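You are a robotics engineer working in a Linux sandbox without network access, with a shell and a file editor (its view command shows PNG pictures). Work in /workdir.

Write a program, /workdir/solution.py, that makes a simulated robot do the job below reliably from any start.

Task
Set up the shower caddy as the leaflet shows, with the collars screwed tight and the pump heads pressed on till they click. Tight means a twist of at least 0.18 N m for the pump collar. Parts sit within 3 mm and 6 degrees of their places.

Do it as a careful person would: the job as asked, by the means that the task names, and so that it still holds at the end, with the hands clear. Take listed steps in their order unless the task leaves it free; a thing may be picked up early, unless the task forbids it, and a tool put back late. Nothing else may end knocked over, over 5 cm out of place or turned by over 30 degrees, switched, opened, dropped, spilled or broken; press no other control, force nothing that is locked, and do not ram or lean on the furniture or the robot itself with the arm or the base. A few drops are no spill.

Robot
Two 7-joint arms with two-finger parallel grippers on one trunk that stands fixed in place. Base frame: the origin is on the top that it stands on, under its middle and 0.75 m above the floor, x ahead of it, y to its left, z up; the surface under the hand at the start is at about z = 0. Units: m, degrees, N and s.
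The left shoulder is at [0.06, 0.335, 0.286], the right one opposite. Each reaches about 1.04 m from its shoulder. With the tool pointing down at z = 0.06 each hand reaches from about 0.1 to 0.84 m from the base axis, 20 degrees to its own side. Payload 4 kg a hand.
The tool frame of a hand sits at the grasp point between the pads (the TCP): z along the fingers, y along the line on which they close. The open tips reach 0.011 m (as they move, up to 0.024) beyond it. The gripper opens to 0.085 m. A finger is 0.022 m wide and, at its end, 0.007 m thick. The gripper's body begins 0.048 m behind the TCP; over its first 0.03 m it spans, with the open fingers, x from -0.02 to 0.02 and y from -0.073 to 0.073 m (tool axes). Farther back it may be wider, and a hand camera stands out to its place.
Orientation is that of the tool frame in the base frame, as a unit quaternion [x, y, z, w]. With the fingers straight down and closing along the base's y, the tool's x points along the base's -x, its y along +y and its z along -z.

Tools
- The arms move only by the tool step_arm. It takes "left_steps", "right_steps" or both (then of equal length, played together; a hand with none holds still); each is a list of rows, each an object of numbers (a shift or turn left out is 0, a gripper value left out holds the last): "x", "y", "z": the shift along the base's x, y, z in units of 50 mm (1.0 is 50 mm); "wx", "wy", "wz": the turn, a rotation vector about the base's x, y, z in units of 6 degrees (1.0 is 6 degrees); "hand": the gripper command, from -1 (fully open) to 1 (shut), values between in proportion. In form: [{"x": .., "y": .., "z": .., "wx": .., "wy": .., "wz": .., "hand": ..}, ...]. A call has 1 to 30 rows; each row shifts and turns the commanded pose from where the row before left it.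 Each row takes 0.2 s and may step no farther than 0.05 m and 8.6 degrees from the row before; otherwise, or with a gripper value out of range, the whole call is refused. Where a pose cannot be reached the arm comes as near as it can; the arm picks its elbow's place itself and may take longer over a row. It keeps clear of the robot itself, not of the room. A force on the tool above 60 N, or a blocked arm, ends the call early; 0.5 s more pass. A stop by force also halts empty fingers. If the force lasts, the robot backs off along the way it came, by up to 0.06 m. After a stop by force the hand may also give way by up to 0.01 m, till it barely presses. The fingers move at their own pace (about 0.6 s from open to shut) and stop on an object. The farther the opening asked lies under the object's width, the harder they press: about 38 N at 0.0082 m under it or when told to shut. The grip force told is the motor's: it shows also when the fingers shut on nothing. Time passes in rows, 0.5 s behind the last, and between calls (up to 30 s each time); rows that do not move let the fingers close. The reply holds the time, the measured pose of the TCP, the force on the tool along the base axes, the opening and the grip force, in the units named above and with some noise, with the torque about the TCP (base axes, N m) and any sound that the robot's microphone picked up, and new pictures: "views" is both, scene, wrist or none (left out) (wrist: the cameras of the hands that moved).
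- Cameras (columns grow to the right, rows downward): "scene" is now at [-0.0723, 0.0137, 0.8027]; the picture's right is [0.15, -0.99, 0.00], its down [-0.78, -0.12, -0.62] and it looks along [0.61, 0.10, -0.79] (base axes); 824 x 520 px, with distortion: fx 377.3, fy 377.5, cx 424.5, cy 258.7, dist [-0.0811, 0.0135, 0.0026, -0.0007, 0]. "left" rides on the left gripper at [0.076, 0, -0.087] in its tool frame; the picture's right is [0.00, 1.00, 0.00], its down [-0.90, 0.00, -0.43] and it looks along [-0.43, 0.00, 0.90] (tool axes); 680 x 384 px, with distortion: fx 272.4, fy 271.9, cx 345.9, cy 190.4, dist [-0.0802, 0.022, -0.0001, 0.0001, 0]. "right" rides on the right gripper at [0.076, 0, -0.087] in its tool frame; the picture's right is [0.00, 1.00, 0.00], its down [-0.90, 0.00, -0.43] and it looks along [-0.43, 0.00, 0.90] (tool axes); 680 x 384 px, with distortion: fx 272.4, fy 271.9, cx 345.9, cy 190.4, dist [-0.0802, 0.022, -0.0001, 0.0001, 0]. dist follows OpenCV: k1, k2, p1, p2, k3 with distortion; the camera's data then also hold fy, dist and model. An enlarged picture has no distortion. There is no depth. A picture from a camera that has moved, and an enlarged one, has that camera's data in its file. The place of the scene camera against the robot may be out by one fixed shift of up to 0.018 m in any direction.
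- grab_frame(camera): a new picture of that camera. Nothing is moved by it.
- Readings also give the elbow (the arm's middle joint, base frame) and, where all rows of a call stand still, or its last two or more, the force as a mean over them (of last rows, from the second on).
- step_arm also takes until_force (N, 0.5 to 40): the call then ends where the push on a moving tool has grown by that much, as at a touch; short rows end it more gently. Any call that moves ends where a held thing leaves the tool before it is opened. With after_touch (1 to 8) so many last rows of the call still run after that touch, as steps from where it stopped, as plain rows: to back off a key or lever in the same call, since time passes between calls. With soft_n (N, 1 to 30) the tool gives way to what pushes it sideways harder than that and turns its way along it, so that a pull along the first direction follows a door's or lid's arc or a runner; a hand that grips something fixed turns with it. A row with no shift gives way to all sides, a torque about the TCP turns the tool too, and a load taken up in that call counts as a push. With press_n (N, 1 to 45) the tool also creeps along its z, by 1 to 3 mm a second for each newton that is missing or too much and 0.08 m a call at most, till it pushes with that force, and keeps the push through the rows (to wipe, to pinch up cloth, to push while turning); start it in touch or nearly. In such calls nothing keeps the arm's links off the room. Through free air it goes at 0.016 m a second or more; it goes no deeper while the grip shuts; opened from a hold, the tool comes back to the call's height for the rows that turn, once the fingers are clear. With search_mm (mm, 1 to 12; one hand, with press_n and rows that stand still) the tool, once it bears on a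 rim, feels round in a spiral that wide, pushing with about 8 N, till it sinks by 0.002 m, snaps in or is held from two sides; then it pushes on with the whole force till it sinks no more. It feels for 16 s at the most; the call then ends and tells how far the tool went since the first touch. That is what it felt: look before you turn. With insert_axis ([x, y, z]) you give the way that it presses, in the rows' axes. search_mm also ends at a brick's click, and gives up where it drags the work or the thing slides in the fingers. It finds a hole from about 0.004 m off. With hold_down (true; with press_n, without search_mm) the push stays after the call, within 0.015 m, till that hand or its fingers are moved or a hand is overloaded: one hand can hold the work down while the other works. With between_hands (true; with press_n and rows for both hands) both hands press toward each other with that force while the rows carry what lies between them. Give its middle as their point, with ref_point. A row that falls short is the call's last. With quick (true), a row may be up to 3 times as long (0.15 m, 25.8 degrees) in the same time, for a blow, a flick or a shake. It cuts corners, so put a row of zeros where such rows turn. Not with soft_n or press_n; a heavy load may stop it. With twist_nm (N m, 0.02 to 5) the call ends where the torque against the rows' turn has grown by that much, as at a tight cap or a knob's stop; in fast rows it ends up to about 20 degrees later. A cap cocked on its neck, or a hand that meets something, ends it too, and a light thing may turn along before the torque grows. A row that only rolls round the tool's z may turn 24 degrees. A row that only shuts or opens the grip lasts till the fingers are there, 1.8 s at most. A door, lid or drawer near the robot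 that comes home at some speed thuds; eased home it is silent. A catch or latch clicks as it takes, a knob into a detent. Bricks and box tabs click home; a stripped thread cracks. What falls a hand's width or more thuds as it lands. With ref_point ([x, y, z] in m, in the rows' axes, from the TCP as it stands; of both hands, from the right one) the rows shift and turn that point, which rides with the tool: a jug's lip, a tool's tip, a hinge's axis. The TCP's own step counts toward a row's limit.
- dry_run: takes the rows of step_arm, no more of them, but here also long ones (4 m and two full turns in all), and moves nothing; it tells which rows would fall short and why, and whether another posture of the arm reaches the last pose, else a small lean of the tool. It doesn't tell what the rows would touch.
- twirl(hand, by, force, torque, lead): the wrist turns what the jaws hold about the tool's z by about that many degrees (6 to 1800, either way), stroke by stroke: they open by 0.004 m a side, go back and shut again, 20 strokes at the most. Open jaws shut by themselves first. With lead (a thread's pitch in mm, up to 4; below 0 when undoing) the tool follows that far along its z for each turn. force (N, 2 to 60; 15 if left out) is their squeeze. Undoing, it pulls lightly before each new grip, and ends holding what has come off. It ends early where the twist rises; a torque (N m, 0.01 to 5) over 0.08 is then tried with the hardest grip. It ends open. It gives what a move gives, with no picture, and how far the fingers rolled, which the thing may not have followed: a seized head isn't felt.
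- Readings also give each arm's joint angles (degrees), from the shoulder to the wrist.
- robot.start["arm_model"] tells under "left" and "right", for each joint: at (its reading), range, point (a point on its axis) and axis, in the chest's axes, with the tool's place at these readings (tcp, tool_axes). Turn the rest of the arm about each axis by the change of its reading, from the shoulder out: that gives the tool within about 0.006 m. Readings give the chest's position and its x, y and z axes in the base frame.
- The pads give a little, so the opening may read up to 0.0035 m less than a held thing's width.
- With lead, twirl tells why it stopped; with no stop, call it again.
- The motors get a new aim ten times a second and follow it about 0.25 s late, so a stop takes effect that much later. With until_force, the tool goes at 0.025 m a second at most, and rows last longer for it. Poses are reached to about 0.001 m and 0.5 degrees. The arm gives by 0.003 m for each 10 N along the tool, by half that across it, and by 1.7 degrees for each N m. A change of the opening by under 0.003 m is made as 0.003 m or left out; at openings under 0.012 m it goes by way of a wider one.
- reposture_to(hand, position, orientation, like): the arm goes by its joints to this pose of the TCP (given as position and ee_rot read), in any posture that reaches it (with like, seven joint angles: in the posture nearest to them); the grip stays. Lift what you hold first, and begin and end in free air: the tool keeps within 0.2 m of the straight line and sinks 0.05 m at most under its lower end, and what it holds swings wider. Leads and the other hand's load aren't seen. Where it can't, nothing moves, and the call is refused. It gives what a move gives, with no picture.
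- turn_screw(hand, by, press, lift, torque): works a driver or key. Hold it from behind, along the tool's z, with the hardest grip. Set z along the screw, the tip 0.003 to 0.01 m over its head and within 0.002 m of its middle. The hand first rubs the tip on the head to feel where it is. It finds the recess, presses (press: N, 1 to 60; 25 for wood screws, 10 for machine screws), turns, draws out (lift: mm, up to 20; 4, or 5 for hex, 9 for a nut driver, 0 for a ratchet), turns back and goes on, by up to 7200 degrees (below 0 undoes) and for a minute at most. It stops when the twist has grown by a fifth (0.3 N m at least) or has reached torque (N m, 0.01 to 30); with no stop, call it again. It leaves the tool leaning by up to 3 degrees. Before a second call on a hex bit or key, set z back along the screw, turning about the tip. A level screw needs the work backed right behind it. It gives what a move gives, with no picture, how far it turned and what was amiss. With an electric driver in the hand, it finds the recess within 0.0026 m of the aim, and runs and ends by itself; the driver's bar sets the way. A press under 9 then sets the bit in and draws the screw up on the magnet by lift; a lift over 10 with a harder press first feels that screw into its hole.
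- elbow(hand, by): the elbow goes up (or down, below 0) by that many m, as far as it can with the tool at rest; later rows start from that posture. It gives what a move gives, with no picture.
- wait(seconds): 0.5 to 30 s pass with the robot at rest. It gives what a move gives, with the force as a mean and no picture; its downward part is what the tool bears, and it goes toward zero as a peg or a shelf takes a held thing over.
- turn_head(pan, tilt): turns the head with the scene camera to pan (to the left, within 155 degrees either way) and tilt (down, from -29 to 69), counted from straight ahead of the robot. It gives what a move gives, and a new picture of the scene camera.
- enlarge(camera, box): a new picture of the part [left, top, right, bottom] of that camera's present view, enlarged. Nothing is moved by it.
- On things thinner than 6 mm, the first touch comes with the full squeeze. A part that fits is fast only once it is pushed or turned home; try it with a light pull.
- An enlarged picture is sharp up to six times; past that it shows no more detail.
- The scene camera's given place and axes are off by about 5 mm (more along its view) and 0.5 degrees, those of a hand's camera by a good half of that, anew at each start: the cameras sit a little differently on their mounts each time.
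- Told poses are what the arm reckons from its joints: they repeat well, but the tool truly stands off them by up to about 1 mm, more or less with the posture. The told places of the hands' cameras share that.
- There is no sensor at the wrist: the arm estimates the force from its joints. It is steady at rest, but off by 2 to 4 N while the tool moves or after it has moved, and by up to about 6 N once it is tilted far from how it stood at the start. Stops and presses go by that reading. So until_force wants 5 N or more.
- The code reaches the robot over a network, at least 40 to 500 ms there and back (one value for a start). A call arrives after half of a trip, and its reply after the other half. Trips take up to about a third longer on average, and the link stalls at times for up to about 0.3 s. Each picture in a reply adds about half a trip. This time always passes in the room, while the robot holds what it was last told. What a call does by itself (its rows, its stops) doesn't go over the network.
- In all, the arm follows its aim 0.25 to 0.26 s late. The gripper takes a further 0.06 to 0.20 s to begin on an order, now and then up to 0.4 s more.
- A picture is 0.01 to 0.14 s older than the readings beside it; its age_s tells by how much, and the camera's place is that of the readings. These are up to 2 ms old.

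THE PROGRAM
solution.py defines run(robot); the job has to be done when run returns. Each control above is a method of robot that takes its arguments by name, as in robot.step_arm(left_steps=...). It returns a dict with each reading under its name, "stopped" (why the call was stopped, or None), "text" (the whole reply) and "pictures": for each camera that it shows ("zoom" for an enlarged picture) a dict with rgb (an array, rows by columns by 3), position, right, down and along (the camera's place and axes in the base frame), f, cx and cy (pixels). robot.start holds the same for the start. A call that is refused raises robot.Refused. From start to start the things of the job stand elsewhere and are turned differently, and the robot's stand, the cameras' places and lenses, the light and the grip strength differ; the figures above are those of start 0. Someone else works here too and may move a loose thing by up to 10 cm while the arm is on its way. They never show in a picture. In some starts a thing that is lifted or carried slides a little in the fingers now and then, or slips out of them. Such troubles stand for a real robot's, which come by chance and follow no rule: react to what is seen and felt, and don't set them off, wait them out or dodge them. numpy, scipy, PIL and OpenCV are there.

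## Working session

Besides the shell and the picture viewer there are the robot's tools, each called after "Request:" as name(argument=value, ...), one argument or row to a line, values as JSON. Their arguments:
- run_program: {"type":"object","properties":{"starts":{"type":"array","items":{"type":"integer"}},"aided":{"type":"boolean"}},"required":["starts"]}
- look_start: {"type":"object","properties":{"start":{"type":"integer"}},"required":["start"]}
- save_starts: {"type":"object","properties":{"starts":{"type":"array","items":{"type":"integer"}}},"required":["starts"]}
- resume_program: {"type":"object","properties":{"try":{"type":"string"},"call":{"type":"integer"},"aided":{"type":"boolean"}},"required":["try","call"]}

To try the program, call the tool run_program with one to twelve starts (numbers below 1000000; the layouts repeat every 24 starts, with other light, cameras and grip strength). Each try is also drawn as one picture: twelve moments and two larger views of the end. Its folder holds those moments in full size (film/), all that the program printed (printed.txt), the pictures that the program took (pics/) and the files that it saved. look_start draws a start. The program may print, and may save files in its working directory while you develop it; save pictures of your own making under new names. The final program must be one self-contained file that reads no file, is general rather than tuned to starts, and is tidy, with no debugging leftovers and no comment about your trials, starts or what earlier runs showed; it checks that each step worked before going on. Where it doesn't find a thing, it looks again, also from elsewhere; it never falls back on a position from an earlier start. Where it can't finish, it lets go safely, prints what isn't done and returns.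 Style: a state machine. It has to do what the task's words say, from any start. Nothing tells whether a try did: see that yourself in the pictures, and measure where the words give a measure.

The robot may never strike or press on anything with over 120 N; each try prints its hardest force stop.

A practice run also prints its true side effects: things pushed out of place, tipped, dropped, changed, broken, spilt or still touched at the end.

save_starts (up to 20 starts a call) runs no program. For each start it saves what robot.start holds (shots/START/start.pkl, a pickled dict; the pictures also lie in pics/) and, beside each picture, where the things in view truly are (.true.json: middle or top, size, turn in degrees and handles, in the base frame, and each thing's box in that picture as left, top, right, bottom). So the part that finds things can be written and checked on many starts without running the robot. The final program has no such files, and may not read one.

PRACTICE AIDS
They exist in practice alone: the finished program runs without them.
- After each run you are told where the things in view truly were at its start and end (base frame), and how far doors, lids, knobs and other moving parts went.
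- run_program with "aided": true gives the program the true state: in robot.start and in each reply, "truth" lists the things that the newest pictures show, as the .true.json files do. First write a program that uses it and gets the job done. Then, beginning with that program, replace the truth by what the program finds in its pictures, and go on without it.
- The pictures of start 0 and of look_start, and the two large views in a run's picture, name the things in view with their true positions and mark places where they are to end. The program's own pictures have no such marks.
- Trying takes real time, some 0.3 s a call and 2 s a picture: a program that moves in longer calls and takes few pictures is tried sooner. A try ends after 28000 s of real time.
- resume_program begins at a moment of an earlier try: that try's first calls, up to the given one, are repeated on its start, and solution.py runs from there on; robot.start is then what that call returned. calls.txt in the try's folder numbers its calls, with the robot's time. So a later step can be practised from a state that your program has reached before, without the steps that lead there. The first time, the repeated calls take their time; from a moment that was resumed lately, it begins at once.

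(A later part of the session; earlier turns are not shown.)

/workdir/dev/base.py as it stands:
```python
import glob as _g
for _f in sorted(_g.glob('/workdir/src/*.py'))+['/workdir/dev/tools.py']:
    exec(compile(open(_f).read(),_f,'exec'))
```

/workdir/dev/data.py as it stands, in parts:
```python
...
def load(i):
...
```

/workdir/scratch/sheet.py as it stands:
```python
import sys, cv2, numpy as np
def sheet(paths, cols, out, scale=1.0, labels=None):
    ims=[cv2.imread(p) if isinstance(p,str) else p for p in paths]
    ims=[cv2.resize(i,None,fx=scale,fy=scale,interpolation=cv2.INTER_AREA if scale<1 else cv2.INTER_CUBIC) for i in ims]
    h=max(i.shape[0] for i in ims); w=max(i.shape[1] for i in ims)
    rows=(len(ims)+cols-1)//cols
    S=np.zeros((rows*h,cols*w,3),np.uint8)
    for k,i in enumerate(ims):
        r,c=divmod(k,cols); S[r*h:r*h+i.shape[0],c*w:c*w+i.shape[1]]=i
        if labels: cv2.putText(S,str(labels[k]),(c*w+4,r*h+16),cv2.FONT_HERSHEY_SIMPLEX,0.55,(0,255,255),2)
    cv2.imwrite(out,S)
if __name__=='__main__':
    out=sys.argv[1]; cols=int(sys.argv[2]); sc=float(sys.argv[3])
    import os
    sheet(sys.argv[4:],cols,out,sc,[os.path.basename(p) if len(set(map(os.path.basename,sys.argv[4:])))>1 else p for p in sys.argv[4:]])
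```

```bash
cd /workdir && cat src/h_job.py dev/hook.py dev/resume.py dev/replay.py dev/t4.py
```

```text
# -------------------------------------------------------------------- the job

POCKET_FLOOR = 8.0


@dataclass(eq=False)
class Step:
    """One line of the leaflet, for one part."""
    kind: Kind
    seat: np.ndarray  # in the caddy's frame
    entry: float  # from this far above its seat the part goes straight down
    guide: "Step" = None  # the earlier step whose part it goes into or onto
    part: Thing = None  # once one sits there
    done: bool = False
    tries: int = 0


def leaflet_steps():
    kinds = make_kinds()
    bottles = [Step(kinds[colour + " bottle"], at(x, ROW_Y, POCKET_FLOOR), 0.030) for colour, x in zip(ORDER, BOTTLE_X)]
    tubes = [Step(kinds["tube"], bottle.seat @ at(z=111.4), 0.108, bottle) for bottle in bottles]
    collars = [Step(kinds["collar"], tube.seat @ at(z=-8), 0.052, tube) for tube in tubes]
    heads = [Step(kinds["head"], tube.seat @ at(z=27, yaw=-90), 0.018, tube) for tube in tubes]
    plates = [Step(kinds[colour + " plate"], at(x, SLOT_Y, 18), 0.019) for colour, x in zip(ORDER, BOTTLE_X)]
    dish = Step(kinds["dish"], at(DISH_X, 0, 22), 0.016)
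    grid = Step(kinds["grid"], dish.seat @ at(z=15), 0.015, dish)
    soap = Step(kinds["soap"], grid.seat @ at(z=15), 0.012, grid)
    brush = Step(kinds["brush"], at(BRUSH_X, ROW_Y, POCKET_FLOOR), 0.030)
    return bottles + tubes + collars + heads + plates + [dish, grid, soap, brush]


class Job:
    def __init__(self, robot):
        self.rig, self.steps = Rig(robot), leaflet_steps()
        self.world = World(self.rig, [Thing(step.kind.name, step.kind.shape) for step in self.steps])
        self.step = self.plan = None

    def seat(self):
        step, base = self.step, self.world.caddy.pose
        if step.guide:
            base = step.guide.part.pose @ inverse(step.guide.seat)
        return base @ step.seat

    def survey(self):
        for arm in self.rig.arms:
            arm.straight(raised(arm.tool, 0.40 - arm.tool[2, 3]))
        for arm in self.rig.arms:
            arm.reposture(arm.home)
        self.world.survey_fixtures()
        self.world.survey_parts()
        return self.choose

    def choose(self):
        self.step = next((step for step in self.steps if not step.done), None)
        if self.step is None:
            return self.finish
        world, kind = self.world, self.step.kind
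        loose = [part for part in world.parts if part.name == kind.name and part not in world.placed]
        if not any(part.sure for part in loose):
            part = min(loose, key=lambda part: part.pose is None)
            world.seek(part, [world.rack.middle, world.tray.middle] if part.last is None else [part.last])
        options = []
        for part, arm in itertools.product((part for part in loose if part.sure), self.rig.arms):
            space = world.space(arm, part)
            takes = Stations(space, kind.grips, part.pose @ kind.symmetries, kind.lift)
            leaves = Stations(space, kind.grips, self.seat() @ kind.symmetries, self.step.entry)
            options.append(transfers(arm, part, takes, leaves, 0.3 * self.step.tries, 0.3 * (arm.error(arm.home) < 0.02)))
        for plan in itertools.islice(heapq.merge(*options), 12):
            if rehearse(world.space(plan.arm, plan.part), plan, kind, self.step.entry):
                self.plan, plan.part.pose = plan, plan.take.part
                self.turned = inverse(self.seat()) @ plan.leave.part
                return self.approach
        raise Setback(f"there is no way to move the {kind.name}")

    def approach(self):
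        plan, part = self.plan, self.plan.part
        if not self.world.travel(plan.arm, backed(plan.take.tool), plan.take.opening, tries=200):
            raise Setback(f"there is no way to the {part.name}")
        view = self.rig.shoot(plan.arm, dome(part.middle, 1.2 * part.shape.radius + 0.01))
        self.world.views = [view]
        finding = self.world.sight(part, view, (2, 2, 0.3, 0.5, 0.5, 3), axes=np.eye(3))
        if finding.support < 0.3 or finding.colour < 0.1:
            part.lose()
            raise Setback(f"the {part.name} is not where it was")
        part.pose = finding.pose
        return self.grasp

    def grasp(self):
        arm, part, grip = self.plan.arm, self.plan.part, self.plan.grip
        tool = part.pose @ grip.tool
        arm.settle_at(backed(tool), 1.0 * MM)
        if arm.feel(tool[:3, 3] - arm.tool[:3, 3], 0.01, force=8):
            part.lose()
            raise Setback(f"the fingers met something on the way to the {part.name}")
        arm.grip(0)
        if not -4.5 * MM < arm.width - grip.width < 2.5 * MM:
            part.lose()
            raise Setback(f"the fingers missed the {part.name}")
        arm.load, arm.hold = part, inverse(grip.tool)
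        self.world.views = []
        arm.straight(raised(arm.tool, self.step.kind.lift), 0.015)
        return self.carry

    def carry(self):
        arm = self.plan.arm
        if not self.world.travel(arm, raised(self.seat() @ self.turned @ inverse(arm.hold), self.step.entry), tries=200):
            raise Setback(f"there is no way to carry the {arm.load.name}")
        return self.align

    def align(self):
        arm, step, world = self.plan.arm, self.step, self.world
        part = arm.load
        for _ in range(3):
            seat = self.seat() @ self.turned
            view = self.rig.shoot(arm, np.vstack([apply(part.pose, part.shape.hull),
                                                  dome(apply(seat, part.shape.middle), part.shape.radius + 0.025)]))
            held = world.sight(part, view, (3, 0.5, 3, 0.7, 5, 0.7), (6, 4, 2.5, 1.5, 1.2), arm.tool[:3, :3])
            part.pose, arm.hold = held.pose, inverse(arm.tool) @ held.pose
            if step.guide:
                guide = step.guide.part
                base = world.sight(guide, view, (1.5, 1.5, 0.5, 0.1, 0.1, 0.5))
                guide.pose = levelled(base.pose, guide.pose[2, 3])
            else:
                base = world.sight(world.caddy, view, (1.5, 1.5, 0.5, 0.1, 0.1, 0.5))
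                world.move_caddy(levelled(base.pose, 0))
            hover = raised(self.seat() @ self.turned @ inverse(arm.hold), step.entry)
            error = arm.error(hover)
            arm.settle_at(hover)
            if error < 4 * MM:
                break
        return self.lower

    def lower(self):
        arm, step = self.plan.arm, self.step
        met = arm.feel(-(step.entry + 0.014) * Z, 0.05)
        return self.release

    def release(self):
        arm, step, world = self.plan.arm, self.step, self.world
        part, arm.load = arm.load, None
        arm.grip(self.plan.leave.opening)
        arm.straight(backed(arm.tool), 0.02)
        part.pose = levelled(self.seat(), part.pose[2, 3])
        view = self.rig.shoot(arm, dome(part.middle, 1.2 * part.shape.radius + 0.02))
        finding = world.sight(part, view, (1, 1, 3, 1, 1, 1))
        part.pose = self.seat()
        step.part, step.done = part, True
        world.placed.append(part)
        return self.choose

    def finish(self):
        for arm in self.rig.arms:
            self.world.park(arm)


def run(robot):
    job = Job(robot)
    state = job.survey
    while state:
        state = state()


# ---- development logging (not part of the final program)
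import pickle as _pickle, time as _time, traceback as _tb
_LOG = open('log.txt', 'w'); _REC = []; _ST = dict(n=0, t=0, truth=None, t0=_time.time())
def _log(*a):
    print(f"[{_ST['n']} {_ST['t']:.0f}s]", *a, file=_LOG, flush=True)
def _p(p):
    return 'None' if p is None else f"{(p[:3,3]*1000).round(1).tolist()} y{heading(p[:3,0]):.1f} t{angle_between(p[:3,2],Z):.1f}"
def _r(v, k=1): return np.round(v, k).tolist()
class _Spy:
    def __init__(s, robot): s._r = robot; s.start = robot.start; s.Refused = robot.Refused
    def __getattr__(s, name):
        f = getattr(s._r, name)
        def call(**k):
            try: r = f(**k)
            except s._r.Refused as e:
                _log('REFUSED', name, e); raise
            _ST['n'] += 1; _ST['t'] = r.get('t', _ST['t'])
            for pic in r.get('pictures', {}).values(): pic['n'] = _ST['n']
            if r.get('truth'): _ST['truth'] = r['truth']
            extra = [l for l in r['text'].split('\n') if l and not l.startswith(('t:', 'left_', 'right_', 'chest', 'head pan', 'truth', 'left joints allow', 'right joints allow'))] if name not in ('enlarge', 'grab_frame', 'turn_head') else []
            if r.get('stopped') or extra or name in ('elbow', 'reposture_to'):
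                h = k.get('hand') or ('left' if 'left_steps' in k else 'right')
                _log('   ', name, h, {a: b for a, b in k.items() if not a.endswith('steps') and a not in ('hand', 'position', 'orientation', 'like')}, '|'.join(extra).replace('the force on the tool changed by as much as was asked; the commanded pose now lies on the row\'s line, as far along', 'FORCE')[:600], 'F', r.get(h + '_ft_force'), 'w', r.get(h + '_width'))
            return r
        return call
_view_init = View.__init__
def _vi(s, picture, camera, robot=Solids()):
    _view_init(s, picture, camera, robot); s.n = picture.get('n', 0)
    if s.n: _REC.append(('view', s.n, {k: v for k, v in picture.items() if k != 'rgb'}, robot.poses, robot.halves, robot.rounds, camera.mount, camera.table, id(camera), _ST['truth']))
View.__init__ = _vi
def _wrap(cls, name, after):
    f = getattr(cls, name)
    def g(s, *a, **k):
        t = _time.time(); r = f(s, *a, **k); after(s, r, _time.time() - t, *a, **k); return r
    g.__name__ = name; setattr(cls, name, g)
def _truth(thing, pose=None):
    if not _ST['truth'] or thing.pose is None: return ''
    m = apply(thing.pose if pose is None else pose, thing.shape.middle)
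    c = [t for t in _ST['truth'] if thing.name.split()[-1] in t['name'] and norm(np.array(t['centre']) - m) < 0.03]
    return f" TRUE{_r((np.array(c[0]['centre']) - m) * 1000)} t{c[0].get('tilt')}" if c else ''
def _world(w): return [(t.name, None if t.pose is None else t.pose.copy()) for t in w.fixtures + w.parts]
def _sight(w, f, dt, thing, view, *a, **k):
    d = difference(f.pose, thing.pose)
    _log(f'  sight {thing.name} #{view.n} d{_r(d[:3]*1000)} r{_r(np.degrees(d[3:]))} p{f.support:.2f} c{f.colour:.2f} e{f.edge:.2f} s{f.seen:.2f}' + _truth(thing, f.pose))
    _REC.append(('sight', view.n, thing.name, thing.pose.copy(), f.pose, [(t.name, t.pose.copy()) for t in w.others(thing)], a, k))
_wrap(World, 'sight', _sight)
_wrap(World, 'note', lambda w, r, dt, part, f: _log(f'  note {part.name}', f and f'{_p(f.pose)} p{f.support:.2f} c{f.colour:.2f} s{f.score:.2f}' + _truth(part)))
_wrap(World, 'look', lambda w, r, dt, m, *a, **k: _log(f'  look {_r(m,2)} #{w.views and w.views[-1].n} eye {w.views and _r(w.views[-1].eye,2)} {dt:.0f}s'))
def _fix(w, r, dt):
    for t in w.fixtures: _log('  fixture', t.name, _p(t.pose), _truth(t))
    for c in [a.camera for a in w.rig.arms] + [w.rig.scene]: d = difference(c.mount, np.eye(4)); _log('  mount', _r(d[:3] * 1000), _r(np.degrees(d[3:]), 2))
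_wrap(World, 'survey_fixtures', _fix)
_wrap(Arm, 'feel', lambda a, r, dt, *x, **k: _log(f'  feel met={r} tool {_p(a.tool)} part {_p(a.load.pose) if a.load else ""} F{_r(a.force)}'))
_wrap(Arm, 'grip', lambda a, r, dt, o: _log(f'  grip {o} w={a.width}'))
_wrap(Arm, 'settle_at', lambda a, r, dt, g, *x: a.error(g) > 0.0007 and _log(f'  settle err {_r(difference(g, a.tool)[:3]*1000)} {_r(np.degrees(difference(g, a.tool)[3:]),2)} q{_r(a.joints,0)}'))
def _state(name):
    f = getattr(Job, name)
    def g(s):
        _ST['job'] = s; _REC.append(('state', _ST['n'], name, _world(s.world), [(a.tool, a.joints, a.width) for a in s.rig.arms], s.world.table and s.world.table.sides, s.step and s.steps.index(s.step)))
        if name == 'approach':
            p = s.plan; _log(f'== {s.step.kind.name} arm {p.arm.name} cost {p.cost:.1f} lean {angle_between(p.grip.tool[:3,2],-Z):.0f} open {p.take.opening} from {_p(p.part.pose)} real {_time.time()-_ST["t0"]:.0f}s')
        elif name not in ('choose', 'grasp', 'carry', 'align', 'lower', 'release'): _log('STATE', name)
        try: return f(s)
        except Setback as e:
            _log('SETBACK in', name, ':', e); raise
    g.__name__ = name; setattr(Job, name, g)
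for _n in 'survey choose locate approach grasp carry align lower release check tighten press recover inspect finish give_up drag'.split():
    if hasattr(Job, _n): _state(_n)
_run = run
def run(robot):
    _REC.append(('start', {k: v for k, v in robot.start.items()}))
    try: _run(_Spy(robot))
    except BaseException:
        _log(_tb.format_exc()); print(_tb.format_exc()[-400:])
    finally:
        _log('END real', round(_time.time() - _ST['t0']), 'cpu', round(_time.process_time()))
        _pickle.dump(_REC, open('rec.pkl', 'wb'))


import pickle as _pk
_name, _n = open('/workdir/scratch/resume.txt').read().split()[:2]; _n = int(_n)
_R = _pk.load(open(f'/workdir/runs/{_name}/rec.pkl', 'rb'))
_S = [r for r in _R if r[0] == 'state' and r[1] <= _n and r[2] == 'choose'][-1]
_init = Job.__init__
def _ji(s, robot):
    st = [r[1] for r in _R if r[0] == 'start'] or [_pk.load(open(f"/workdir/shots/{int(_name.split('start')[1])}/start.pkl", 'rb'))]
    robot.start = st[0]; _init(s, robot)
    r = robot.wait(seconds=0.5)
    for a in s.rig.arms: a.read(r)
    w = s.world; w.unknown = Solids(); w.tray.shape = tray_shape(); w.table = Table.__new__(Table); w.table.sides = _S[5]
    for t, (_, p) in zip(w.fixtures + w.parts, _S[3]): t.pose, t.sure = p, p is not None
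    cams = list({r[8]: r for r in _R if r[0] == 'view'}.values())
    for c, r in zip([s.rig.scene] + [a.camera for a in s.rig.arms], cams):
        c.mount[:] = r[6]; c.table = r[7]
    for step in s.steps:
        near = [t for t in w.parts if t.name == step.kind.name and t.pose is not None and norm((t.pose - w.caddy.pose @ step.seat)[:3, 3] * (1, 1, .3)) < 0.006]
        if not near: break
        step.part, step.done = near[0], True; w.placed.append(near[0])
Job.__init__ = _ji
def survey(s): return s.choose() if False else _after(s)
def _after(s): return s.choose
Job.survey = survey
exec(open('/workdir/dev/base.py').read())
import time,os
KINDS=make_kinds()
SH={k:v.shape for k,v in KINDS.items()}; SH.update(caddy=caddy_shape(),rack=rack_shape(),tray=tray_shape(),leaflet=leaflet_shape(),tub=tub_shape())
class Run:
    def __init__(s,name):
        s.dir=glob.glob(f'/workdir/runs/{name}*')[0] if not os.path.isdir('/workdir/runs/'+name) else '/workdir/runs/'+name
        s.R=pickle.load(open(s.dir+'/rec.pkl','rb')); s.V={r[1]:r for r in s.R if r[0]=='view'}; s.cams={}
        s.files=sorted((p for p in glob.glob(s.dir+'/pics/*.png') if not os.path.basename(p).startswith('000')),key=lambda p:int(os.path.basename(p).split('_')[0]))
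    def view(s,n):
        r=s.V[n]; f=s.files[sorted(s.V).index(n)]
        cam=s.cams.setdefault(r[8],Camera(r[6],r[7]))
        if r[7] is not None: cam.table=r[7]
        v=View({**r[2],'rgb':cv2.imread(f)[...,::-1]},cam,Solids(r[3],r[4],r[5])); v.n=n; v.truth=r[9]
        if cam.table is None: cam.table=[q[7] for q in s.V.values() if q[8]==r[8]][-1]
        return v
    def sights(s,n): return [r for r in s.R if r[0]=='sight' and r[1]==n]
    def state(s,n): return [r for r in s.R if r[0]=='state' and r[1]<=n][-1]
def things(L): return [Thing(n,SH[n],None,p,True) for n,p in L if p is not None]
def overlay(run,n):
    v=run.view(n); im=v.rgb[...,::-1].copy()
    for r in run.sights(n): draw(v,[(SH[r[2]],r[4])],solids_of(things(r[5])),im=im)
    return im
def show(ims,labels,cols=3,w=520):
    sheet([cv2.resize(i,None,fx=min(w/i.shape[1],w*0.72/i.shape[0]),fy=min(w/i.shape[1],w*0.72/i.shape[0]),interpolation=cv2.INTER_AREA) for i in ims],cols,'/workdir/scratch/o.png',1,labels)
if __name__=='__main__' and 'replay' in sys.argv[0]:
    ims=[];lab=[]
    for a in sys.argv[1:]:
        if '_' in a: run=Run(a)
        else: ims.append(overlay(run,int(a))); lab.append(a)
    show(ims,lab,3 if len(ims)>4 else 2,520 if len(ims)>4 else 680); print('ok')
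exec(open('/workdir/dev/data.py').read())
t0=time.time(); K=make_kinds(); print({k:len(v.grips) for k,v in K.items()},len(hand_points(0.05)[0]),len(hand_points(0.05,True)[0]),round(time.time()-t0,1))
class FR:
    def __init__(s,i): s.start=pickle.load(open(f'/workdir/shots/{i}/start.pkl','rb'))
F=8
seats=[(f'{c} bottle',at(x,ROW_Y,F),.03) for c,x in zip(ORDER,BOTTLE_X)]+[('tube',at(x,ROW_Y,F+111.4),.108) for x in BOTTLE_X]+[('collar',at(x,ROW_Y,F+98),.058) for x in BOTTLE_X]+[('head',at(x,ROW_Y,F+135,-90),.02) for x in BOTTLE_X]+[(f'{c} plate',at(x,SLOT_Y,18),.02) for c,x in zip(ORDER,BOTTLE_X)]+[('dish',at(DISH_X,0,22),.016),('grid',at(DISH_X,0,37),.015),('soap',at(DISH_X,0,52),.01),('brush',at(BRUSH_X,ROW_Y,F),.03)]
for i in map(int,sys.argv[1:]):
    rig=Rig(FR(i)); t0=time.time()
    for a in rig.arms: a.tool=a.home; a.joints=a.kinematics.solve(a.home)[0]
    A=pickle.load(open(f'/workdir/scratch/all{i}.pkl','rb'))
    names=['caddy','rack','tray','leaflet','tub']+['tube']*3+['head']*3+['teal plate','orange plate','purple plate']+[c+' bottle' for c in ORDER]+['soap','dish','grid','brush']+['collar']*3
    sh=dict(caddy=CS,rack=RS,tray=TS,leaflet=leaflet_shape(),tub=tub_shape())
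    TH=[Thing(n,sh.get(n) or K[n].shape,None,p) for n,(_,p) in zip(names,A)]; done=set(); msg=''
    for n,seat,entry in seats:
        t=[t for t in TH if t.name==n and t not in done][0]; S=solids_of(o for o in TH if o is not t)+POST; k=K[n]
        SP={a:Space(a,S) for a in rig.arms}
        gen=heapq.merge(*(transfers(a,Stations(SP[a],k.grips,t.pose@k.symmetries,k.lift),Stations(SP[a],k.grips,TH[0].pose@seat@k.symmetries,entry)) for a in rig.arms))
        nb=0; best=None
        for p in itertools.islice(gen,8):
            if rehearse(SP[p.arm],p,k,entry): best=p; break
            nb+=1
        if best is None: msg+=f' {n}:NONE{nb}(t{angle_between(t.pose[:3,2],Z):.0f})'
        elif best.cost>4.5 or nb or i==22: msg+=f' {n}:{best.arm.name[0]}{best.cost:.1f}/{angle_between(best.grip.tool[:3,2],-Z):.0f}'+'!'*nb
        t.pose=TH[0].pose@seat; done.add(t)
    print(i,msg,round(time.time()-t0),flush=True)
```

```bash
cd /workdir && ls runs/014_start22 runs/014_start22/film | head -40; tail -5 runs/014_start22/calls.txt; cat runs/014_start22/log.txt | cut -c1-260 | tail -30; python3 -c "
import json;d=json.load(open('shots/22/pics/000_scene.true.json'))
for t in (d if isinstance(d,list) else d.get('things',d)): print(t)" | cut -c1-330
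```

```text
runs/014_start22:
calls.txt
film
film.png
log.txt
pics
printed.txt
rec.pkl
solution.py

runs/014_start22/film:
00_0s.png
01_30s.png
02_58s.png
03_109s.png
04_137s.png
05_177s.png
06_222s.png
07_279s.png
08_350s.png
09_542s.png
10_755s.png
11_942s.png
274 864.7 s enlarge
275 939.0 s twirl
276 939.2 s enlarge
277 940.4 s step_arm
278 942.2 s step_arm
[22 542s] [('shower caddy', [0.501, -0.13, 0.015], -162.0), ('pump collar', [0.556, -0.128, 0.118], 164.0)]
[23 582s]     twirl right {'by': 720, 'force': 20, 'torque': 0.25, 'lead': 2.5} fingers rolled: 364.0|strokes: 5|stopped: the twist at the wrist rose to the torque asked for F [-0.8, 1.1, 1.2] w 0.0505
[23 582s]    pos [557.3, -127.6, 132.7] q7 -33.2 M [-0.13 -0.14  0.07]
[24 582s] [('shower caddy', [0.501, -0.13, 0.015], -162.0), ('pump collar', [0.556, -0.127, 0.115], 154.0)]
[25 584s]   grip 0.05 w=0.0505
[28 592s]   feel met=False tool [626.7, -103.0, 139.4] y0.2 t179.8 part  F[-0.3, 0.4, 1.5]
[28 592s]    pos [626.7, -103.0, 139.4] q7 -21.5 M [-0.06 -0.03  0.01]
[29 652s]     twirl right {'by': 720, 'force': 20, 'torque': 0.5, 'lead': 2.5} fingers rolled: 720.0|strokes: 6 F [0.3, 1.4, 0.0] w 0.0508
[29 652s]    pos [626.6, -103.4, 134.5] q7 -21.0 M [0.02 0.2  0.15]
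[30 652s] [('shower caddy', [0.501, -0.13, 0.015], -162.0), ('pump collar', [0.556, -0.127, 0.115], 154.0)]
[31 694s]     twirl right {'by': 720, 'force': 20, 'torque': 0.5, 'lead': 2.5} fingers rolled: 379.0|strokes: 5|stopped: the twist at the wrist rose to the torque asked for F [0.4, 0.7, 1.4] w 0.05
[31 694s]    pos [627.5, -103.7, 132.6] q7 9.1 M [-0.06 -0.03  0.06]
[32 694s] [('shower caddy', [0.501, -0.13, 0.015], -162.0), ('pump collar', [0.556, -0.127, 0.115], 154.0)]
[33 696s]   grip 0.05 w=0.05
[36 704s]   feel met=False tool [483.9, -149.7, 140.1] y0.0 t179.9 part  F[0.4, 0.8, 1.5]
[36 704s]    pos [483.9, -149.7, 140.1] q7 -23.8 M [-0.15 -0.05  0.08]
[37 754s]     twirl right {'by': 720, 'force': 20, 'torque': 1.0, 'lead': 2.5} fingers rolled: 720.0|strokes: 5 F [0.3, 1.2, 0.2] w 0.0505
[37 754s]    pos [484.9, -151.6, 134.8] q7 -170.0 M [-0.18 -0.17  0.07]
[38 754s] [('shower caddy', [0.501, -0.13, 0.015], -162.0), ('pump collar', [0.556, -0.127, 0.115], 154.0)]
[39 818s]     twirl right {'by': 720, 'force': 20, 'torque': 1.0, 'lead': 2.5} fingers rolled: 376.0|strokes: 6|stopped: it turns too hard, or the strokes slip, at about 0.81 N m F [-0.6, 0.7, -0.4] w 0.0495
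[39 818s]    pos [484.8, -151.0, 133.3] q7 -47.7 M [-0.12 -0.25  0.13]
[40 818s] [('shower caddy', [0.501, -0.13, 0.015], -162.0), ('pump collar', [0.556, -0.127, 0.115], 154.0)]
[41 864s]     twirl right {'by': 720, 'force': 20, 'torque': 1.0, 'lead': 2.5} fingers rolled: 233.0|strokes: 5|stopped: it turns too hard, or the strokes slip, at about 0.89 N m F [-0.7, 1.1, 0.6] w 0.0508
[41 864s]    pos [484.5, -151.1, 133.2] q7 -124.1 M [-0.2  -0.2  -0.05]
[42 864s] [('shower caddy', [0.501, -0.13, 0.015], -162.0), ('pump collar', [0.556, -0.127, 0.115], 154.0)]
[43 939s]     twirl right {'by': 720, 'force': 20, 'torque': 1.0, 'lead': 2.5} fingers rolled: 720.0|strokes: 5 F [0.8, 0.1, -0.2] w 0.05
[43 939s]    pos [484.9, -151.0, 132.7] q7 -122.0 M [-0.01  0.1  -0.04]
[44 939s] [('shower caddy', [0.501, -0.13, 0.015], -162.0), ('pump collar', [0.556, -0.127, 0.115], 154.0)]
[45 940s]   grip 0.05 w=0.05
[46 942s] END real 1219 cpu 2
{'name': 'shower caddy', 'centre': [0.501, -0.13, 0.015], 'size': [0.336, 0.108, 0.03], 'yaw': -162.0, 'tilt': 0, 'foot_top_z': [0.0, 0.03], 'box': [329, 222, 432, 328]}
{'name': 'refill bottle', 'centre': [0.37, -0.374, 0.068], 'size': [0.05, 0.05, 0.111], 'yaw': -78.0, 'tilt': 0, 'foot_top_z': [0.012, 0.123], 'box': [469, 252, 501, 295]}
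{'name': 'pump tube', 'centre': [0.405, 0.195, 0.084], 'size': [0.024, 0.024, 0.135], 'yaw': 90.0, 'tilt': 0, 'foot_top_z': [0.016, 0.151], 'box': [231, 307, 257, 338]}
{'name': 'name plate', 'centre': [0.465, -0.301, 0.021], 'size': [0.05, 0.004, 0.034], 'yaw': 86.0, 'tilt': 0, 'foot_top_z': [0.004, 0.038], 'box': [434, 256, 452, 267]}
{'name': 'refill bottle', 'centre': [0.39, -0.296, 0.068], 'size': [0.05, 0.05, 0.111], 'yaw': 86.0, 'tilt': 0, 'foot_top_z': [0.012, 0.123], 'box': [439, 255, 467, 296]}
{'name': 'pump tube', 'centre': [0.405, 0.27, 0.084], 'size': [0.024, 0.024, 0.135], 'yaw': 90.0, 'tilt': 0, 'foot_top_z': [0.016, 0.151], 'box': [194, 317, 224, 348]}
{'name': 'name plate', 'centre': [0.456, -0.45, 0.021], 'size': [0.05, 0.004, 0.034], 'yaw': 86.0, 'tilt': 0, 'foot_top_z': [0.004, 0.038], 'box': [485, 245, 501, 254]}
{'name': 'refill bottle', 'centre': [0.402, -0.468, 0.068], 'size': [0.05, 0.05, 0.111], 'yaw': 76.0, 'tilt': 0, 'foot_top_z': [0.012, 0.123], 'box': [498, 234, 527, 273]}
{'name': 'pump tube', 'centre': [0.405, 0.345, 0.084], 'size': [0.024, 0.024, 0.135], 'yaw': 90.0, 'tilt': 0, 'foot_top_z': [0.016, 0.151], 'box': [157, 328, 192, 358]}
{'name': 'name plate', 'centre': [0.461, -0.376, 0.021], 'size': [0.05, 0.004, 0.034], 'yaw': 86.0, 'tilt': 0, 'foot_top_z': [0.004, 0.038], 'box': [461, 250, 479, 261]}
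{'name': 'drip dish', 'centre': [0.546, -0.456, 0.023], 'size': [0.058, 0.085, 0.022], 'yaw': 86.0, 'tilt': 0, 'foot_top_z': [0.012, 0.034], 'box': [467, 213, 497, 242]}
{'name': 'soap grid', 'centre': [0.551, -0.376, 0.02], 'size': [0.058, 0.085, 0.015], 'yaw': 86.0, 'tilt': 0, 'foot_top_z': [0.012, 0.027], 'box': [442, 219, 471, 247]}
{'name': 'olive soap', 'centre': [0.555, -0.301, 0.023], 'size': [0.044, 0.07, 0.022], 'yaw': 86.0, 'tilt': 0, 'foot_top_z': [0.012, 0.034], 'box': [421, 226, 442, 250]}
{'name': 'hand brush', 'centre': [0.611, 0.353, 0.054], 'size': [0.022, 0.032, 0.088], 'yaw': 60.0, 'tilt': 0, 'foot_top_z': [0.01, 0.098], 'box': [169, 264, 196, 294]}
{'name': 'pump collar', 'centre': [0.625, 0.222, 0.019], 'size': [0.034, 0.034, 0.018], 'yaw': 172.0, 'tilt': 0, 'foot_top_z': [0.01, 0.029], 'box': [233, 263, 248, 276]}
{'name': 'pump head', 'centre': [0.54, 0.195, 0.032], 'size': [0.024, 0.045, 0.02], 'yaw': 90.0, 'tilt': 0, 'foot_top_z': [0.022, 0.042], 'box': [244, 281, 256, 298]}
```

View /workdir/start0/pics/000_scene.png

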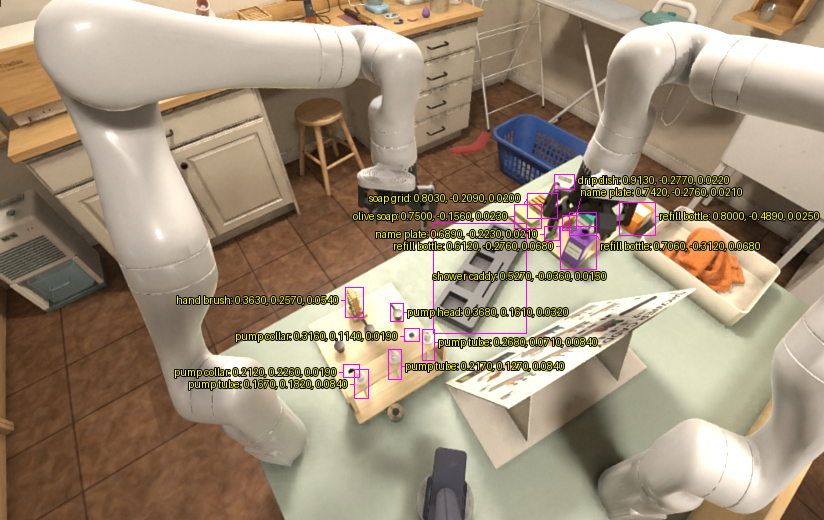

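View /workdir/runs/014_start22/film.png

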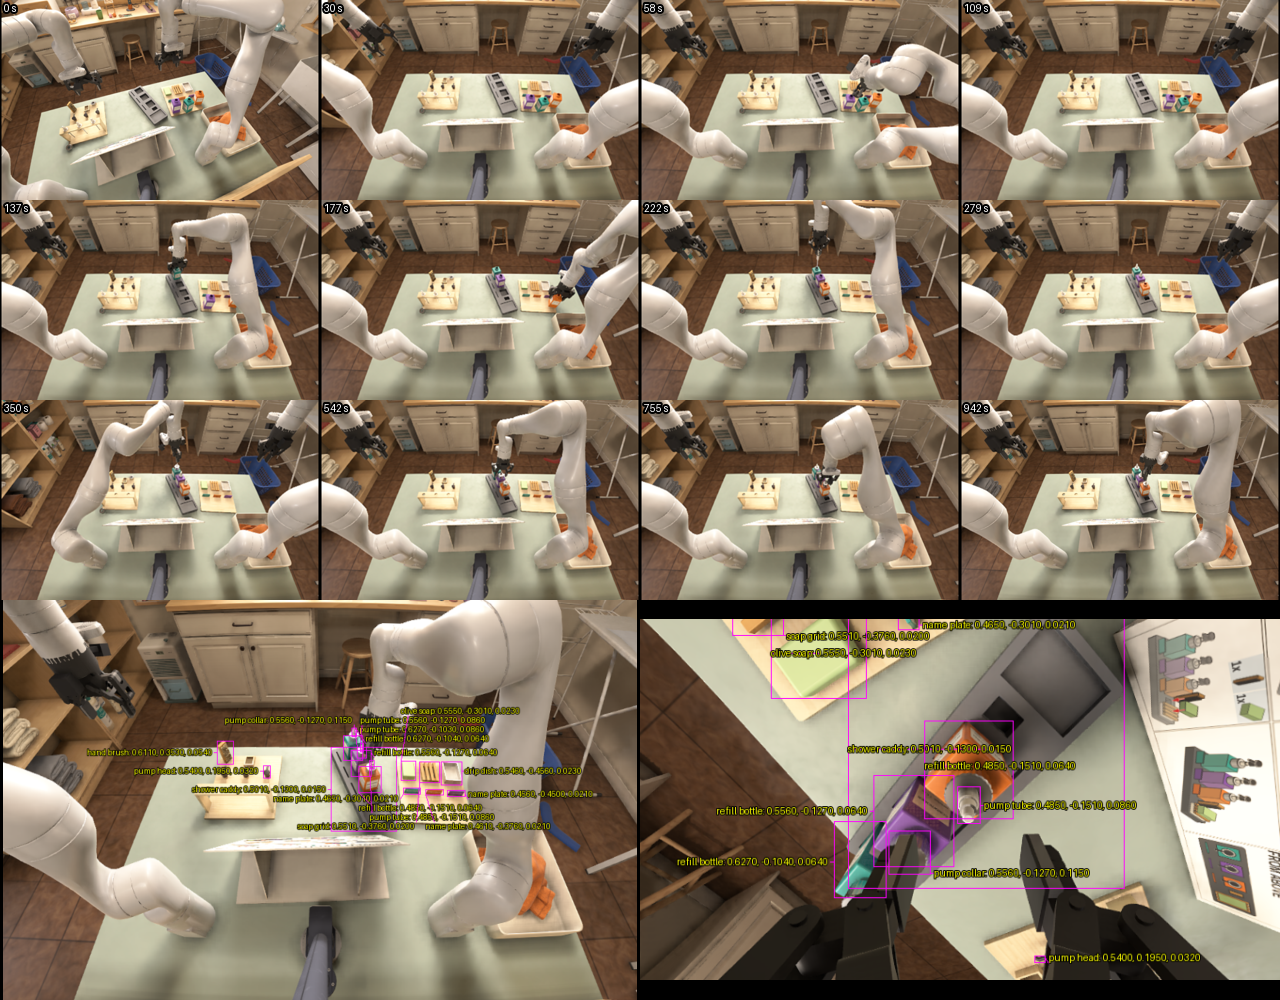

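```bash
cd /workdir && grep -n -A40 "== head" runs/013_start22/log.txt | cut -c1-250 | head -60; cat scratch/resume.txt; ls scratch
```

```text
339:[233 453s] == head arm right cost 0.6 lean 8 open 0.04 from [529.2, 196.1, 22.0] y0.1 t0.0 real 535s
340-[234 457s]     step_arm right {} right joints allow a turn about the tool's z of: [140.0, -240.0] F [0.2, 0.0, 0.4] w 0.0395
341-[235 457s]   sight head #235 d[0.9, -0.6, -0.1] r[0.1, 0.1, -0.6] p0.65 c0.76 e0.59 s0.88 TRUE[-0.6, -0.4, 0.3] t0
342-[236 458s]     step_arm right {} right joints allow a turn about the tool's z of: [130.0, -240.0] F [-0.2, 0.3, 0.0] w 0.0395
343-[237 459s]     step_arm right {} right joints allow a turn about the tool's z of: [130.0, -240.0] F [0.0, 0.1, 0.3] w 0.0395
344-[238 460s]     step_arm right {} right joints allow a turn about the tool's z of: [130.0, -240.0] F [0.3, 0.8, -0.1] w 0.0395
345-[238 460s]   settle err [-0.2, -0.2, -0.1] [0.12, 0.2, 0.28] q[52.0, 60.0, 2.0, 43.0, 5.0, 73.0, -54.0]
346-[239 465s]     step_arm right {'until_force': 8} right joints allow a turn about the tool's z of: [140.0, -250.0] F [0.3, 0.9, 1.2] w 0.0395
347-[239 465s]   feel met=False tool [528.7, 195.3, 50.2] y-0.8 t171.9 part  F[0.3, 0.9, 1.2]
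348-[240 466s]     step_arm right {} right joints allow a turn about the tool's z of: [140.0, -250.0] F [0.3, 0.9, 1.4] w 0.0235
349-[240 466s]   grip 0 w=0.0235
350-[241 468s]     step_arm right {} right joints allow a turn about the tool's z of: [140.0, -240.0] F [0.7, 0.6, -0.9] w 0.0235
351-[242 473s]     step_arm right {} right joints allow a turn about the tool's z of: [280.0, -110.0] F [-0.2, 1.2, 0.3] w 0.0235
352-[243 473s]   sight head #243 d[0.2, -1.8, -2.8] r[-0.8, -0.9, 0.7] p0.72 c0.02 e0.34 s0.90 TRUE[-0.6, 1.1, 3.7] t0
353-[243 473s]   sight tube #243 d[-0.5, -0.6, 0.0] r[0.0, -0.0, 0.0] p0.66 c-0.29 e0.02 s0.07 TRUE[0.6, -1.3, -0.4] t0
354-[244 475s]     step_arm right {} right joints allow a turn about the tool's z of: [280.0, -110.0] F [-0.3, 0.5, 0.2] w 0.0235
355-[245 476s]     step_arm right {} right joints allow a turn about the tool's z of: [280.0, -110.0] F [-0.2, 0.3, 0.2] w 0.0235
356-[246 477s]     step_arm right {} right joints allow a turn about the tool's z of: [280.0, -110.0] F [-0.5, 0.8, 0.6] w 0.0235
357-[246 477s]   settle err [-0.3, 0.7, 0.2] [0.37, -0.3, 0.11] q[6.0, 50.0, -28.0, 55.0, 12.0, 79.0, 80.0]
358-[247 477s]   sight head #247 d[0.1, -0.3, -0.2] r[-0.3, -0.3, 0.2] p0.72 c0.04 e0.35 s0.93 TRUE[-0.3, 1.8, 3.4] t1
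359-[247 477s]   sight tube #247 d[0.1, -0.4, 0.0] r[0.0, -0.0, 0.0] p0.68 c-0.15 e0.02 s0.06 TRUE[0.5, -0.9, -0.4] t0
360-[248 478s]     step_arm right {} right joints allow a turn about the tool's z of: [280.0, -110.0] F [-0.2, 0.2, 0.6] w 0.0235
361-[249 479s]     step_arm right {} right joints allow a turn about the tool's z of: [280.0, -110.0] F [-0.2, 0.4, 0.8] w 0.0235
362-[250 480s]     step_arm right {} right joints allow a turn about the tool's z of: [280.0, -110.0] F [-0.3, 0.6, 0.6] w 0.0235
363-[250 480s]   settle err [-0.4, 0.2, 1.2] [-0.01, 0.01, -0.07] q[6.0, 50.0, -28.0, 55.0, 12.0, 78.0, 81.0]
364-[251 483s]     step_arm right {'until_force': 6} right joints allow a turn about the tool's z of: [280.0, -110.0]|stopped in row 10 (right hand): the force on the tool changed by as much as was asked; the commanded pose now lies on the row's line
365-[251 483s]   feel met=True tool [629.4, -102.9, 182.0] y107.5 t170.5 part [628.5, -102.8, 150.8] y108.5 t0.0 F[0.0, 1.0, 1.5]
366-[252 485s]     step_arm right {} right joints allow a turn about the tool's z of: [280.0, -110.0]|heard: thud F [0.1, 1.2, 0.9] w 0.04
367-[252 485s]   grip 0.04 w=0.04
368-[253 487s]     step_arm right {} right joints allow a turn about the tool's z of: [280.0, -100.0] F [-0.2, 0.8, 0.5] w 0.04
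369-[254 487s]   sight head #254 d[-0.4, 0.7, 0.1] r[-0.4, -0.2, -0.2] p0.23 c-0.44 e-0.02 s0.92
370:[254 487s] == head arm left cost 0.9 lean 8 open 0.04 from [529.0, 271.1, 22.0] y0.1 t0.0 real 584s
371-[255 491s]     step_arm right {} right joints allow a turn about the tool's z of: [200.0, -160.0] F [0.5, 2.0, 0.4] w 0.04
372-[256 494s]     step_arm left {} left joints allow a turn about the tool's z of: [230.0, -220.0] F [0.6, -1.0, 2.6] w 0.0395
373-[257 494s]   sight head #257 d[-1.0, -1.4, -0.1] r[0.0, -0.2, -1.2] p0.65 c0.63 e0.55 s0.96
374-[258 496s]     step_arm left {} left joints allow a turn about the tool's z of: [230.0, -220.0] F [1.1, -0.8, 2.3] w 0.0395
375-[259 497s]     step_arm left {} left joints allow a turn about the tool's z of: [230.0, -220.0] F [1.2, -0.8, 2.2] w 0.0395
376-[260 498s]     step_arm left {} left joints allow a turn about the tool's z of: [230.0, -220.0] F [1.3, -0.4, 2.2] w 0.0395
377-[260 498s]   settle err [-0.1, 0.3, 0.2] [-0.24, 0.4, 0.16] q[2.0, 40.0, -8.0, 85.0, 5.0, 63.0, -10.0]
378-[261 502s]     step_arm left {'until_force': 8} left joints allow a turn about the tool's z of: [230.0, -220.0] F [1.9, -1.3, 1.8] w 0.0395
379-[261 502s]   feel met=False tool [529.1, 268.8, 49.8] y-1.2 t172.4 part  F[1.9, -1.3, 1.8]
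380-[262 503s]     step_arm left {} left joints allow a turn about the tool's z of: [230.0, -220.0] F [2.1, -1.1, 2.4] w 0.0235
381-[262 503s]   grip 0 w=0.0235
382-[263 505s]     step_arm left {} left joints allow a turn about the tool's z of: [230.0, -220.0] F [1.8, -0.9, 1.3] w 0.0235
383-[264 510s]     step_arm left {} left joints allow a turn about the tool's z of: [350.0, -40.0] F [1.1, -1.1, 0.9] w 0.0235
384-[265 510s]   sight head #265 d[1.0, -1.5, -1.2] r[-0.7, -0.5, 0.5] p0.70 c0.30 e0.39 s0.88
385-[265 510s]   sight tube #265 d[1.9, 0.7, 0.0] r[0.0, -0.0, -0.0] p0.53 c-0.23 e0.06 s0.08 TRUE[0.3, -1.7, -0.4] t0
386-[266 512s]     step_arm left {} left joints allow a turn about the tool's z of: [340.0, -40.0] F [1.9, -1.9, 0.4] w 0.0235
387-[267 513s]     step_arm left {} left joints allow a turn about the tool's z of: [340.0, -40.0] F [1.9, -1.6, 0.1] w 0.0235
388-[268 514s]     step_arm left {} left joints allow a turn about the tool's z of: [340.0, -40.0] F [1.5, -1.3, 0.0] w 0.0235
389-[268 514s]   settle err [-0.6, 0.2, -0.3] [0.37, 0.04, 0.12] q[46.0, 51.0, 14.0, 48.0, -16.0, 76.0, -142.0]
390-[269 514s]   sight head #269 d[0.4, 0.0, -0.7] r[-0.4, -0.3, 0.7] p0.70 c0.14 e0.37 s0.95
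391-[269 514s]   sight tube #269 d[0.6, -0.8, 0.1] r[0.0, -0.0, 0.0] p0.66 c-0.35 e0.08 s0.14 TRUE[-0.3, -0.9, -0.4] t0
392-[270 516s]     step_arm left {} left joints allow a turn about the tool's z of: [340.0, -40.0] F [1.7, -1.1, 0.4] w 0.0235
393-[271 517s]     step_arm left {} left joints allow a turn about the tool's z of: [340.0, -40.0] F [1.6, -1.8, 1.1] w 0.0235
394-[272 518s]     step_arm left {} left joints allow a turn about the tool's z of: [340.0, -40.0] F [1.6, -2.0, 1.0] w 0.0235
395-[272 518s]   settle err [-0.2, 0.0, 0.4] [0.19, -0.35, -0.07] q[46.0, 52.0, 14.0, 46.0, -16.0, 78.0, -141.0]
396-[273 520s]     step_arm left {'until_force': 6} left joints allow a turn about the tool's z of: [340.0, -40.0]|stopped in row 10 (left hand): the force on the tool changed by as much as was asked; the commanded pose now lies on the row's line, as
397-[273 520s]   feel met=True tool [556.0, -124.3, 182.0] y107.3 t173.2 part [557.4, -126.7, 151.9] y108.5 t0.1 F[0.0, 0.2, 1.1]
398-[274 522s]     step_arm left {} left joints allow a turn about the tool's z of: [340.0, -40.0]|heard: thud F [-0.4, 0.2, 0.6] w 0.04
013_start22 233
M22.pkl
a.png
a.txt
all0.pkl
all1.pkl
all10.pkl
all11.pkl
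all12.pkl
all13.pkl
all14.pkl
all15.pkl
all16.pkl
all17.pkl
all18.pkl
all19.pkl
all2.pkl
all20.pkl
all21.pkl
all22.pkl
all23.pkl
all3.pkl
all4.pkl
all5.pkl
all6.pkl
all7.pkl
all8.pkl
all9.pkl
b.png
b.txt
c.png
cal.pkl
col.pkl
exp.py
fix.pkl
ns.pkl
o.png
o1.png
o2.png
p1.txt
p2.txt
rect.py
resume.txt
s10.py
s11.py
s12.py
s8.py
s9.py
sheet.py
show.py
t2.txt
```

```bash
cd /workdir && export OMP_NUM_THREADS=1 OPENBLAS_NUM_THREADS=1 && cat dev/tools.py && cat scratch/exp.py && python3 dev/replay.py 013_start22 235 243 257 269
```

```text
import pickle,sys,glob
sys.path.insert(0,'/workdir/scratch')
from sheet import sheet
np.set_printoptions(precision=3,suppress=True,linewidth=160)
def load_log(run):
    L=pickle.load(open(f'/workdir/runs/{run}/log.pkl','rb'))
    M={c:np.eye(4) for c in('left','right','scene')}
    V=[]
    for l in L:
        v=View(l[2],M[l[1]]); v.tag=l[0]; v.cam=l[1]; v.truth=l[5]; v.opening=l[4]; V.append(v)
    return V,M
def draw(view,things,others=Solids(),scale=1,im=None,col=(0,255,0)):
    im=cv2.resize(view.rgb[...,::-1],None,fx=scale,fy=scale,interpolation=cv2.INTER_CUBIC) if im is None else im
    for shape,pose in things:
        m=match_edges(view,shape,pose,others,2*MM)
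        if not m: continue
        sup=m.nearest(np.zeros(len(m.rows)),0.6*MM)[1]
        for p,s in zip((view.project(m.points)[0]+.5)*scale-.5,sup):
            cv2.circle(im,(int(p[0]*16),int(p[1]*16)),14,col if s>0.3 else (0,0,255),-1,cv2.LINE_AA,4)
    return im
def pstr(p):
    return f"{(p[:3,3]*1000).round(1)} yaw {heading(p[:3,0]):.1f} tilt {angle_between(p[:3,2],Z):.1f}"
def fit_dims(make,dims,poses,viewsets,doubt,others=Solids(),reaches=(3,2,1.5,1.2,1.2),hold=(),cal=None):
    """make(**dims)->Shape; poses: list; viewsets: list of view lists"""
    keys=[k for k in dims if k not in hold]; dims=dict(dims)
    for reach in reaches:
        S=make(**dims)
        if cal: poses=cal(S,poses)
        else: poses=[refine(S,p,vs,others,doubt,(reach,)) for p,vs in zip(poses,viewsets)]
        S2=[]
        for k in keys:
            for e in(1e-3,-1e-3):
                t=make(**{**dims,k:dims[k]+e})
                if len(t.edges)==len(S.edges): break
            S2.append((t,e))
        n=len(keys)+6*len(poses); H=np.zeros((n,n)); g=np.zeros(n)
        H[:len(keys),:len(keys)]=np.eye(len(keys))/3.0**2
        for i,(p,vs) in enumerate(zip(poses,viewsets)):
            sl=slice(len(keys)+6*i,len(keys)+6*i+6); ax=np.kron(np.eye(2),p[:3,:3])
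            H[sl,sl]+=ax@np.diag(np.r_[np.array(doubt[:3])*MM,np.radians(doubt[3:])]**-2)@ax.T
            for v in vs:
                m=match_edges(v,S,p,others,reach*MM)
                if not m: continue
                A=np.zeros((len(m.rows),n)); A[:,sl]=levers(m,p[:3,3])
                for j,(t,e) in enumerate(S2):
                    if len(t.edges)==len(S.edges): A[:,j]=((t.contour(p,v.eye)[0][m.rows]-m.points)*m.normals).sum(1)/e
                A[:,:len(keys)]=np.clip(A[:,:len(keys)],-3e-3,3e-3)
                off,sup=m.nearest(np.zeros(len(m.rows)),reach*0.45*MM); W=A.T*weights(m,sup)
                H+=W@A; g+=W@off
        d=np.linalg.solve(H,g)
        for k,x in zip(keys,d): dims[k]+=x
        poses=[nudged(p,t) for p,t in zip(poses,d[len(keys):].reshape(-1,6))]
    sd=np.sqrt(np.diag(np.linalg.inv(H)))
    print(' '.join(f'{k}={dims[k]:.2f}({s:.2f})' for k,s in zip(keys,sd)))
    return dims,poses


import pickle as _pk
_name, _n = open('/workdir/scratch/resume.txt').read().split()[:2]; _n = int(_n)
_R = _pk.load(open(f'/workdir/runs/{_name}/rec.pkl', 'rb'))
_S = [r for r in _R if r[0] == 'state' and r[1] <= _n and r[2] == 'choose'][-1]
_init = Job.__init__
def _ji(s, robot):
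    st = [r[1] for r in _R if r[0] == 'start'] or [_pk.load(open(f"/workdir/shots/{int(_name.split('start')[1])}/start.pkl", 'rb'))]
    robot.start = st[0]; _init(s, robot)
    r = robot.wait(seconds=0.5)
    for a in s.rig.arms: a.read(r)
    w = s.world; w.unknown = Solids(); w.tray.shape = tray_shape(); w.table = Table.__new__(Table); w.table.sides = _S[5]
    for t, (_, p) in zip(w.fixtures + w.parts, _S[3]): t.pose, t.sure = p, p is not None
    cams = list({r[8]: r for r in _R if r[0] == 'view'}.values())
    for c, r in zip([s.rig.scene] + [a.camera for a in s.rig.arms], cams):
        c.mount[:] = r[6]; c.table = r[7]
    for step in s.steps:
        near = [t for t in w.parts if t.name == step.kind.name and t.pose is not None and norm((t.pose - w.caddy.pose @ step.seat)[:3, 3] * (1, 1, .3)) < 0.006]
        if not near: break
        step.part, step.done = near[0], True; w.placed.append(near[0])
Job.__init__ = _ji
def survey(s): return s.choose() if False else _after(s)
def _after(s): return s.choose
Job.survey = survey
def _after(s):
    arm=s.rig.arms[1]; w=s.world; R=s.rig.robot
    P=lambda: _log('   pos',_r(arm.tool[:3,3]*1000,2),'q7',arm.joints[6],'M',arm.moment)
    top=lambda i,z,yaw: frame(np.r_[s.steps[i].part.pose[:2,3],z],turn(Z,yaw)@DOWN)
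    w.travel(arm,top(1,0.22,0),0.05); P()
    for d in (0,0.3,0.3,0.3,0.3,-0.3,-0.3,-0.3,-0.3,-0.3,1,1,-1,-1,-1):
        arm.step([{'x':d/50},{}]); _log('dx',d); P()
    arm.call('wait',seconds=2); P()
    for i,tq in ((1,0.25),(0,0.5),(2,1.0)):
        w.travel(arm,top(i,0.22,0),0.05)
        arm.feel(top(i,0.118+0.022,0)[:3,3]-arm.tool[:3,3],0.01,8); P()
        for k in range(4):
            r=arm.call('twirl',hand='right',by=720,force=20,torque=tq,lead=2.5); P()
            v=s.rig.shoot(arm,dome(np.r_[top(i,0.11,0)[:3,3]],0.06)); _log([ (t['name'],t['centre'],t['yaw']) for t in _ST['truth'] if 'collar' in t['name'] or 'caddy' in t['name']])
            if 'twist' in r['text'].lower(): break
        arm.grip(0.05); arm.straight(raised(arm.tool,0.07))
ok
```

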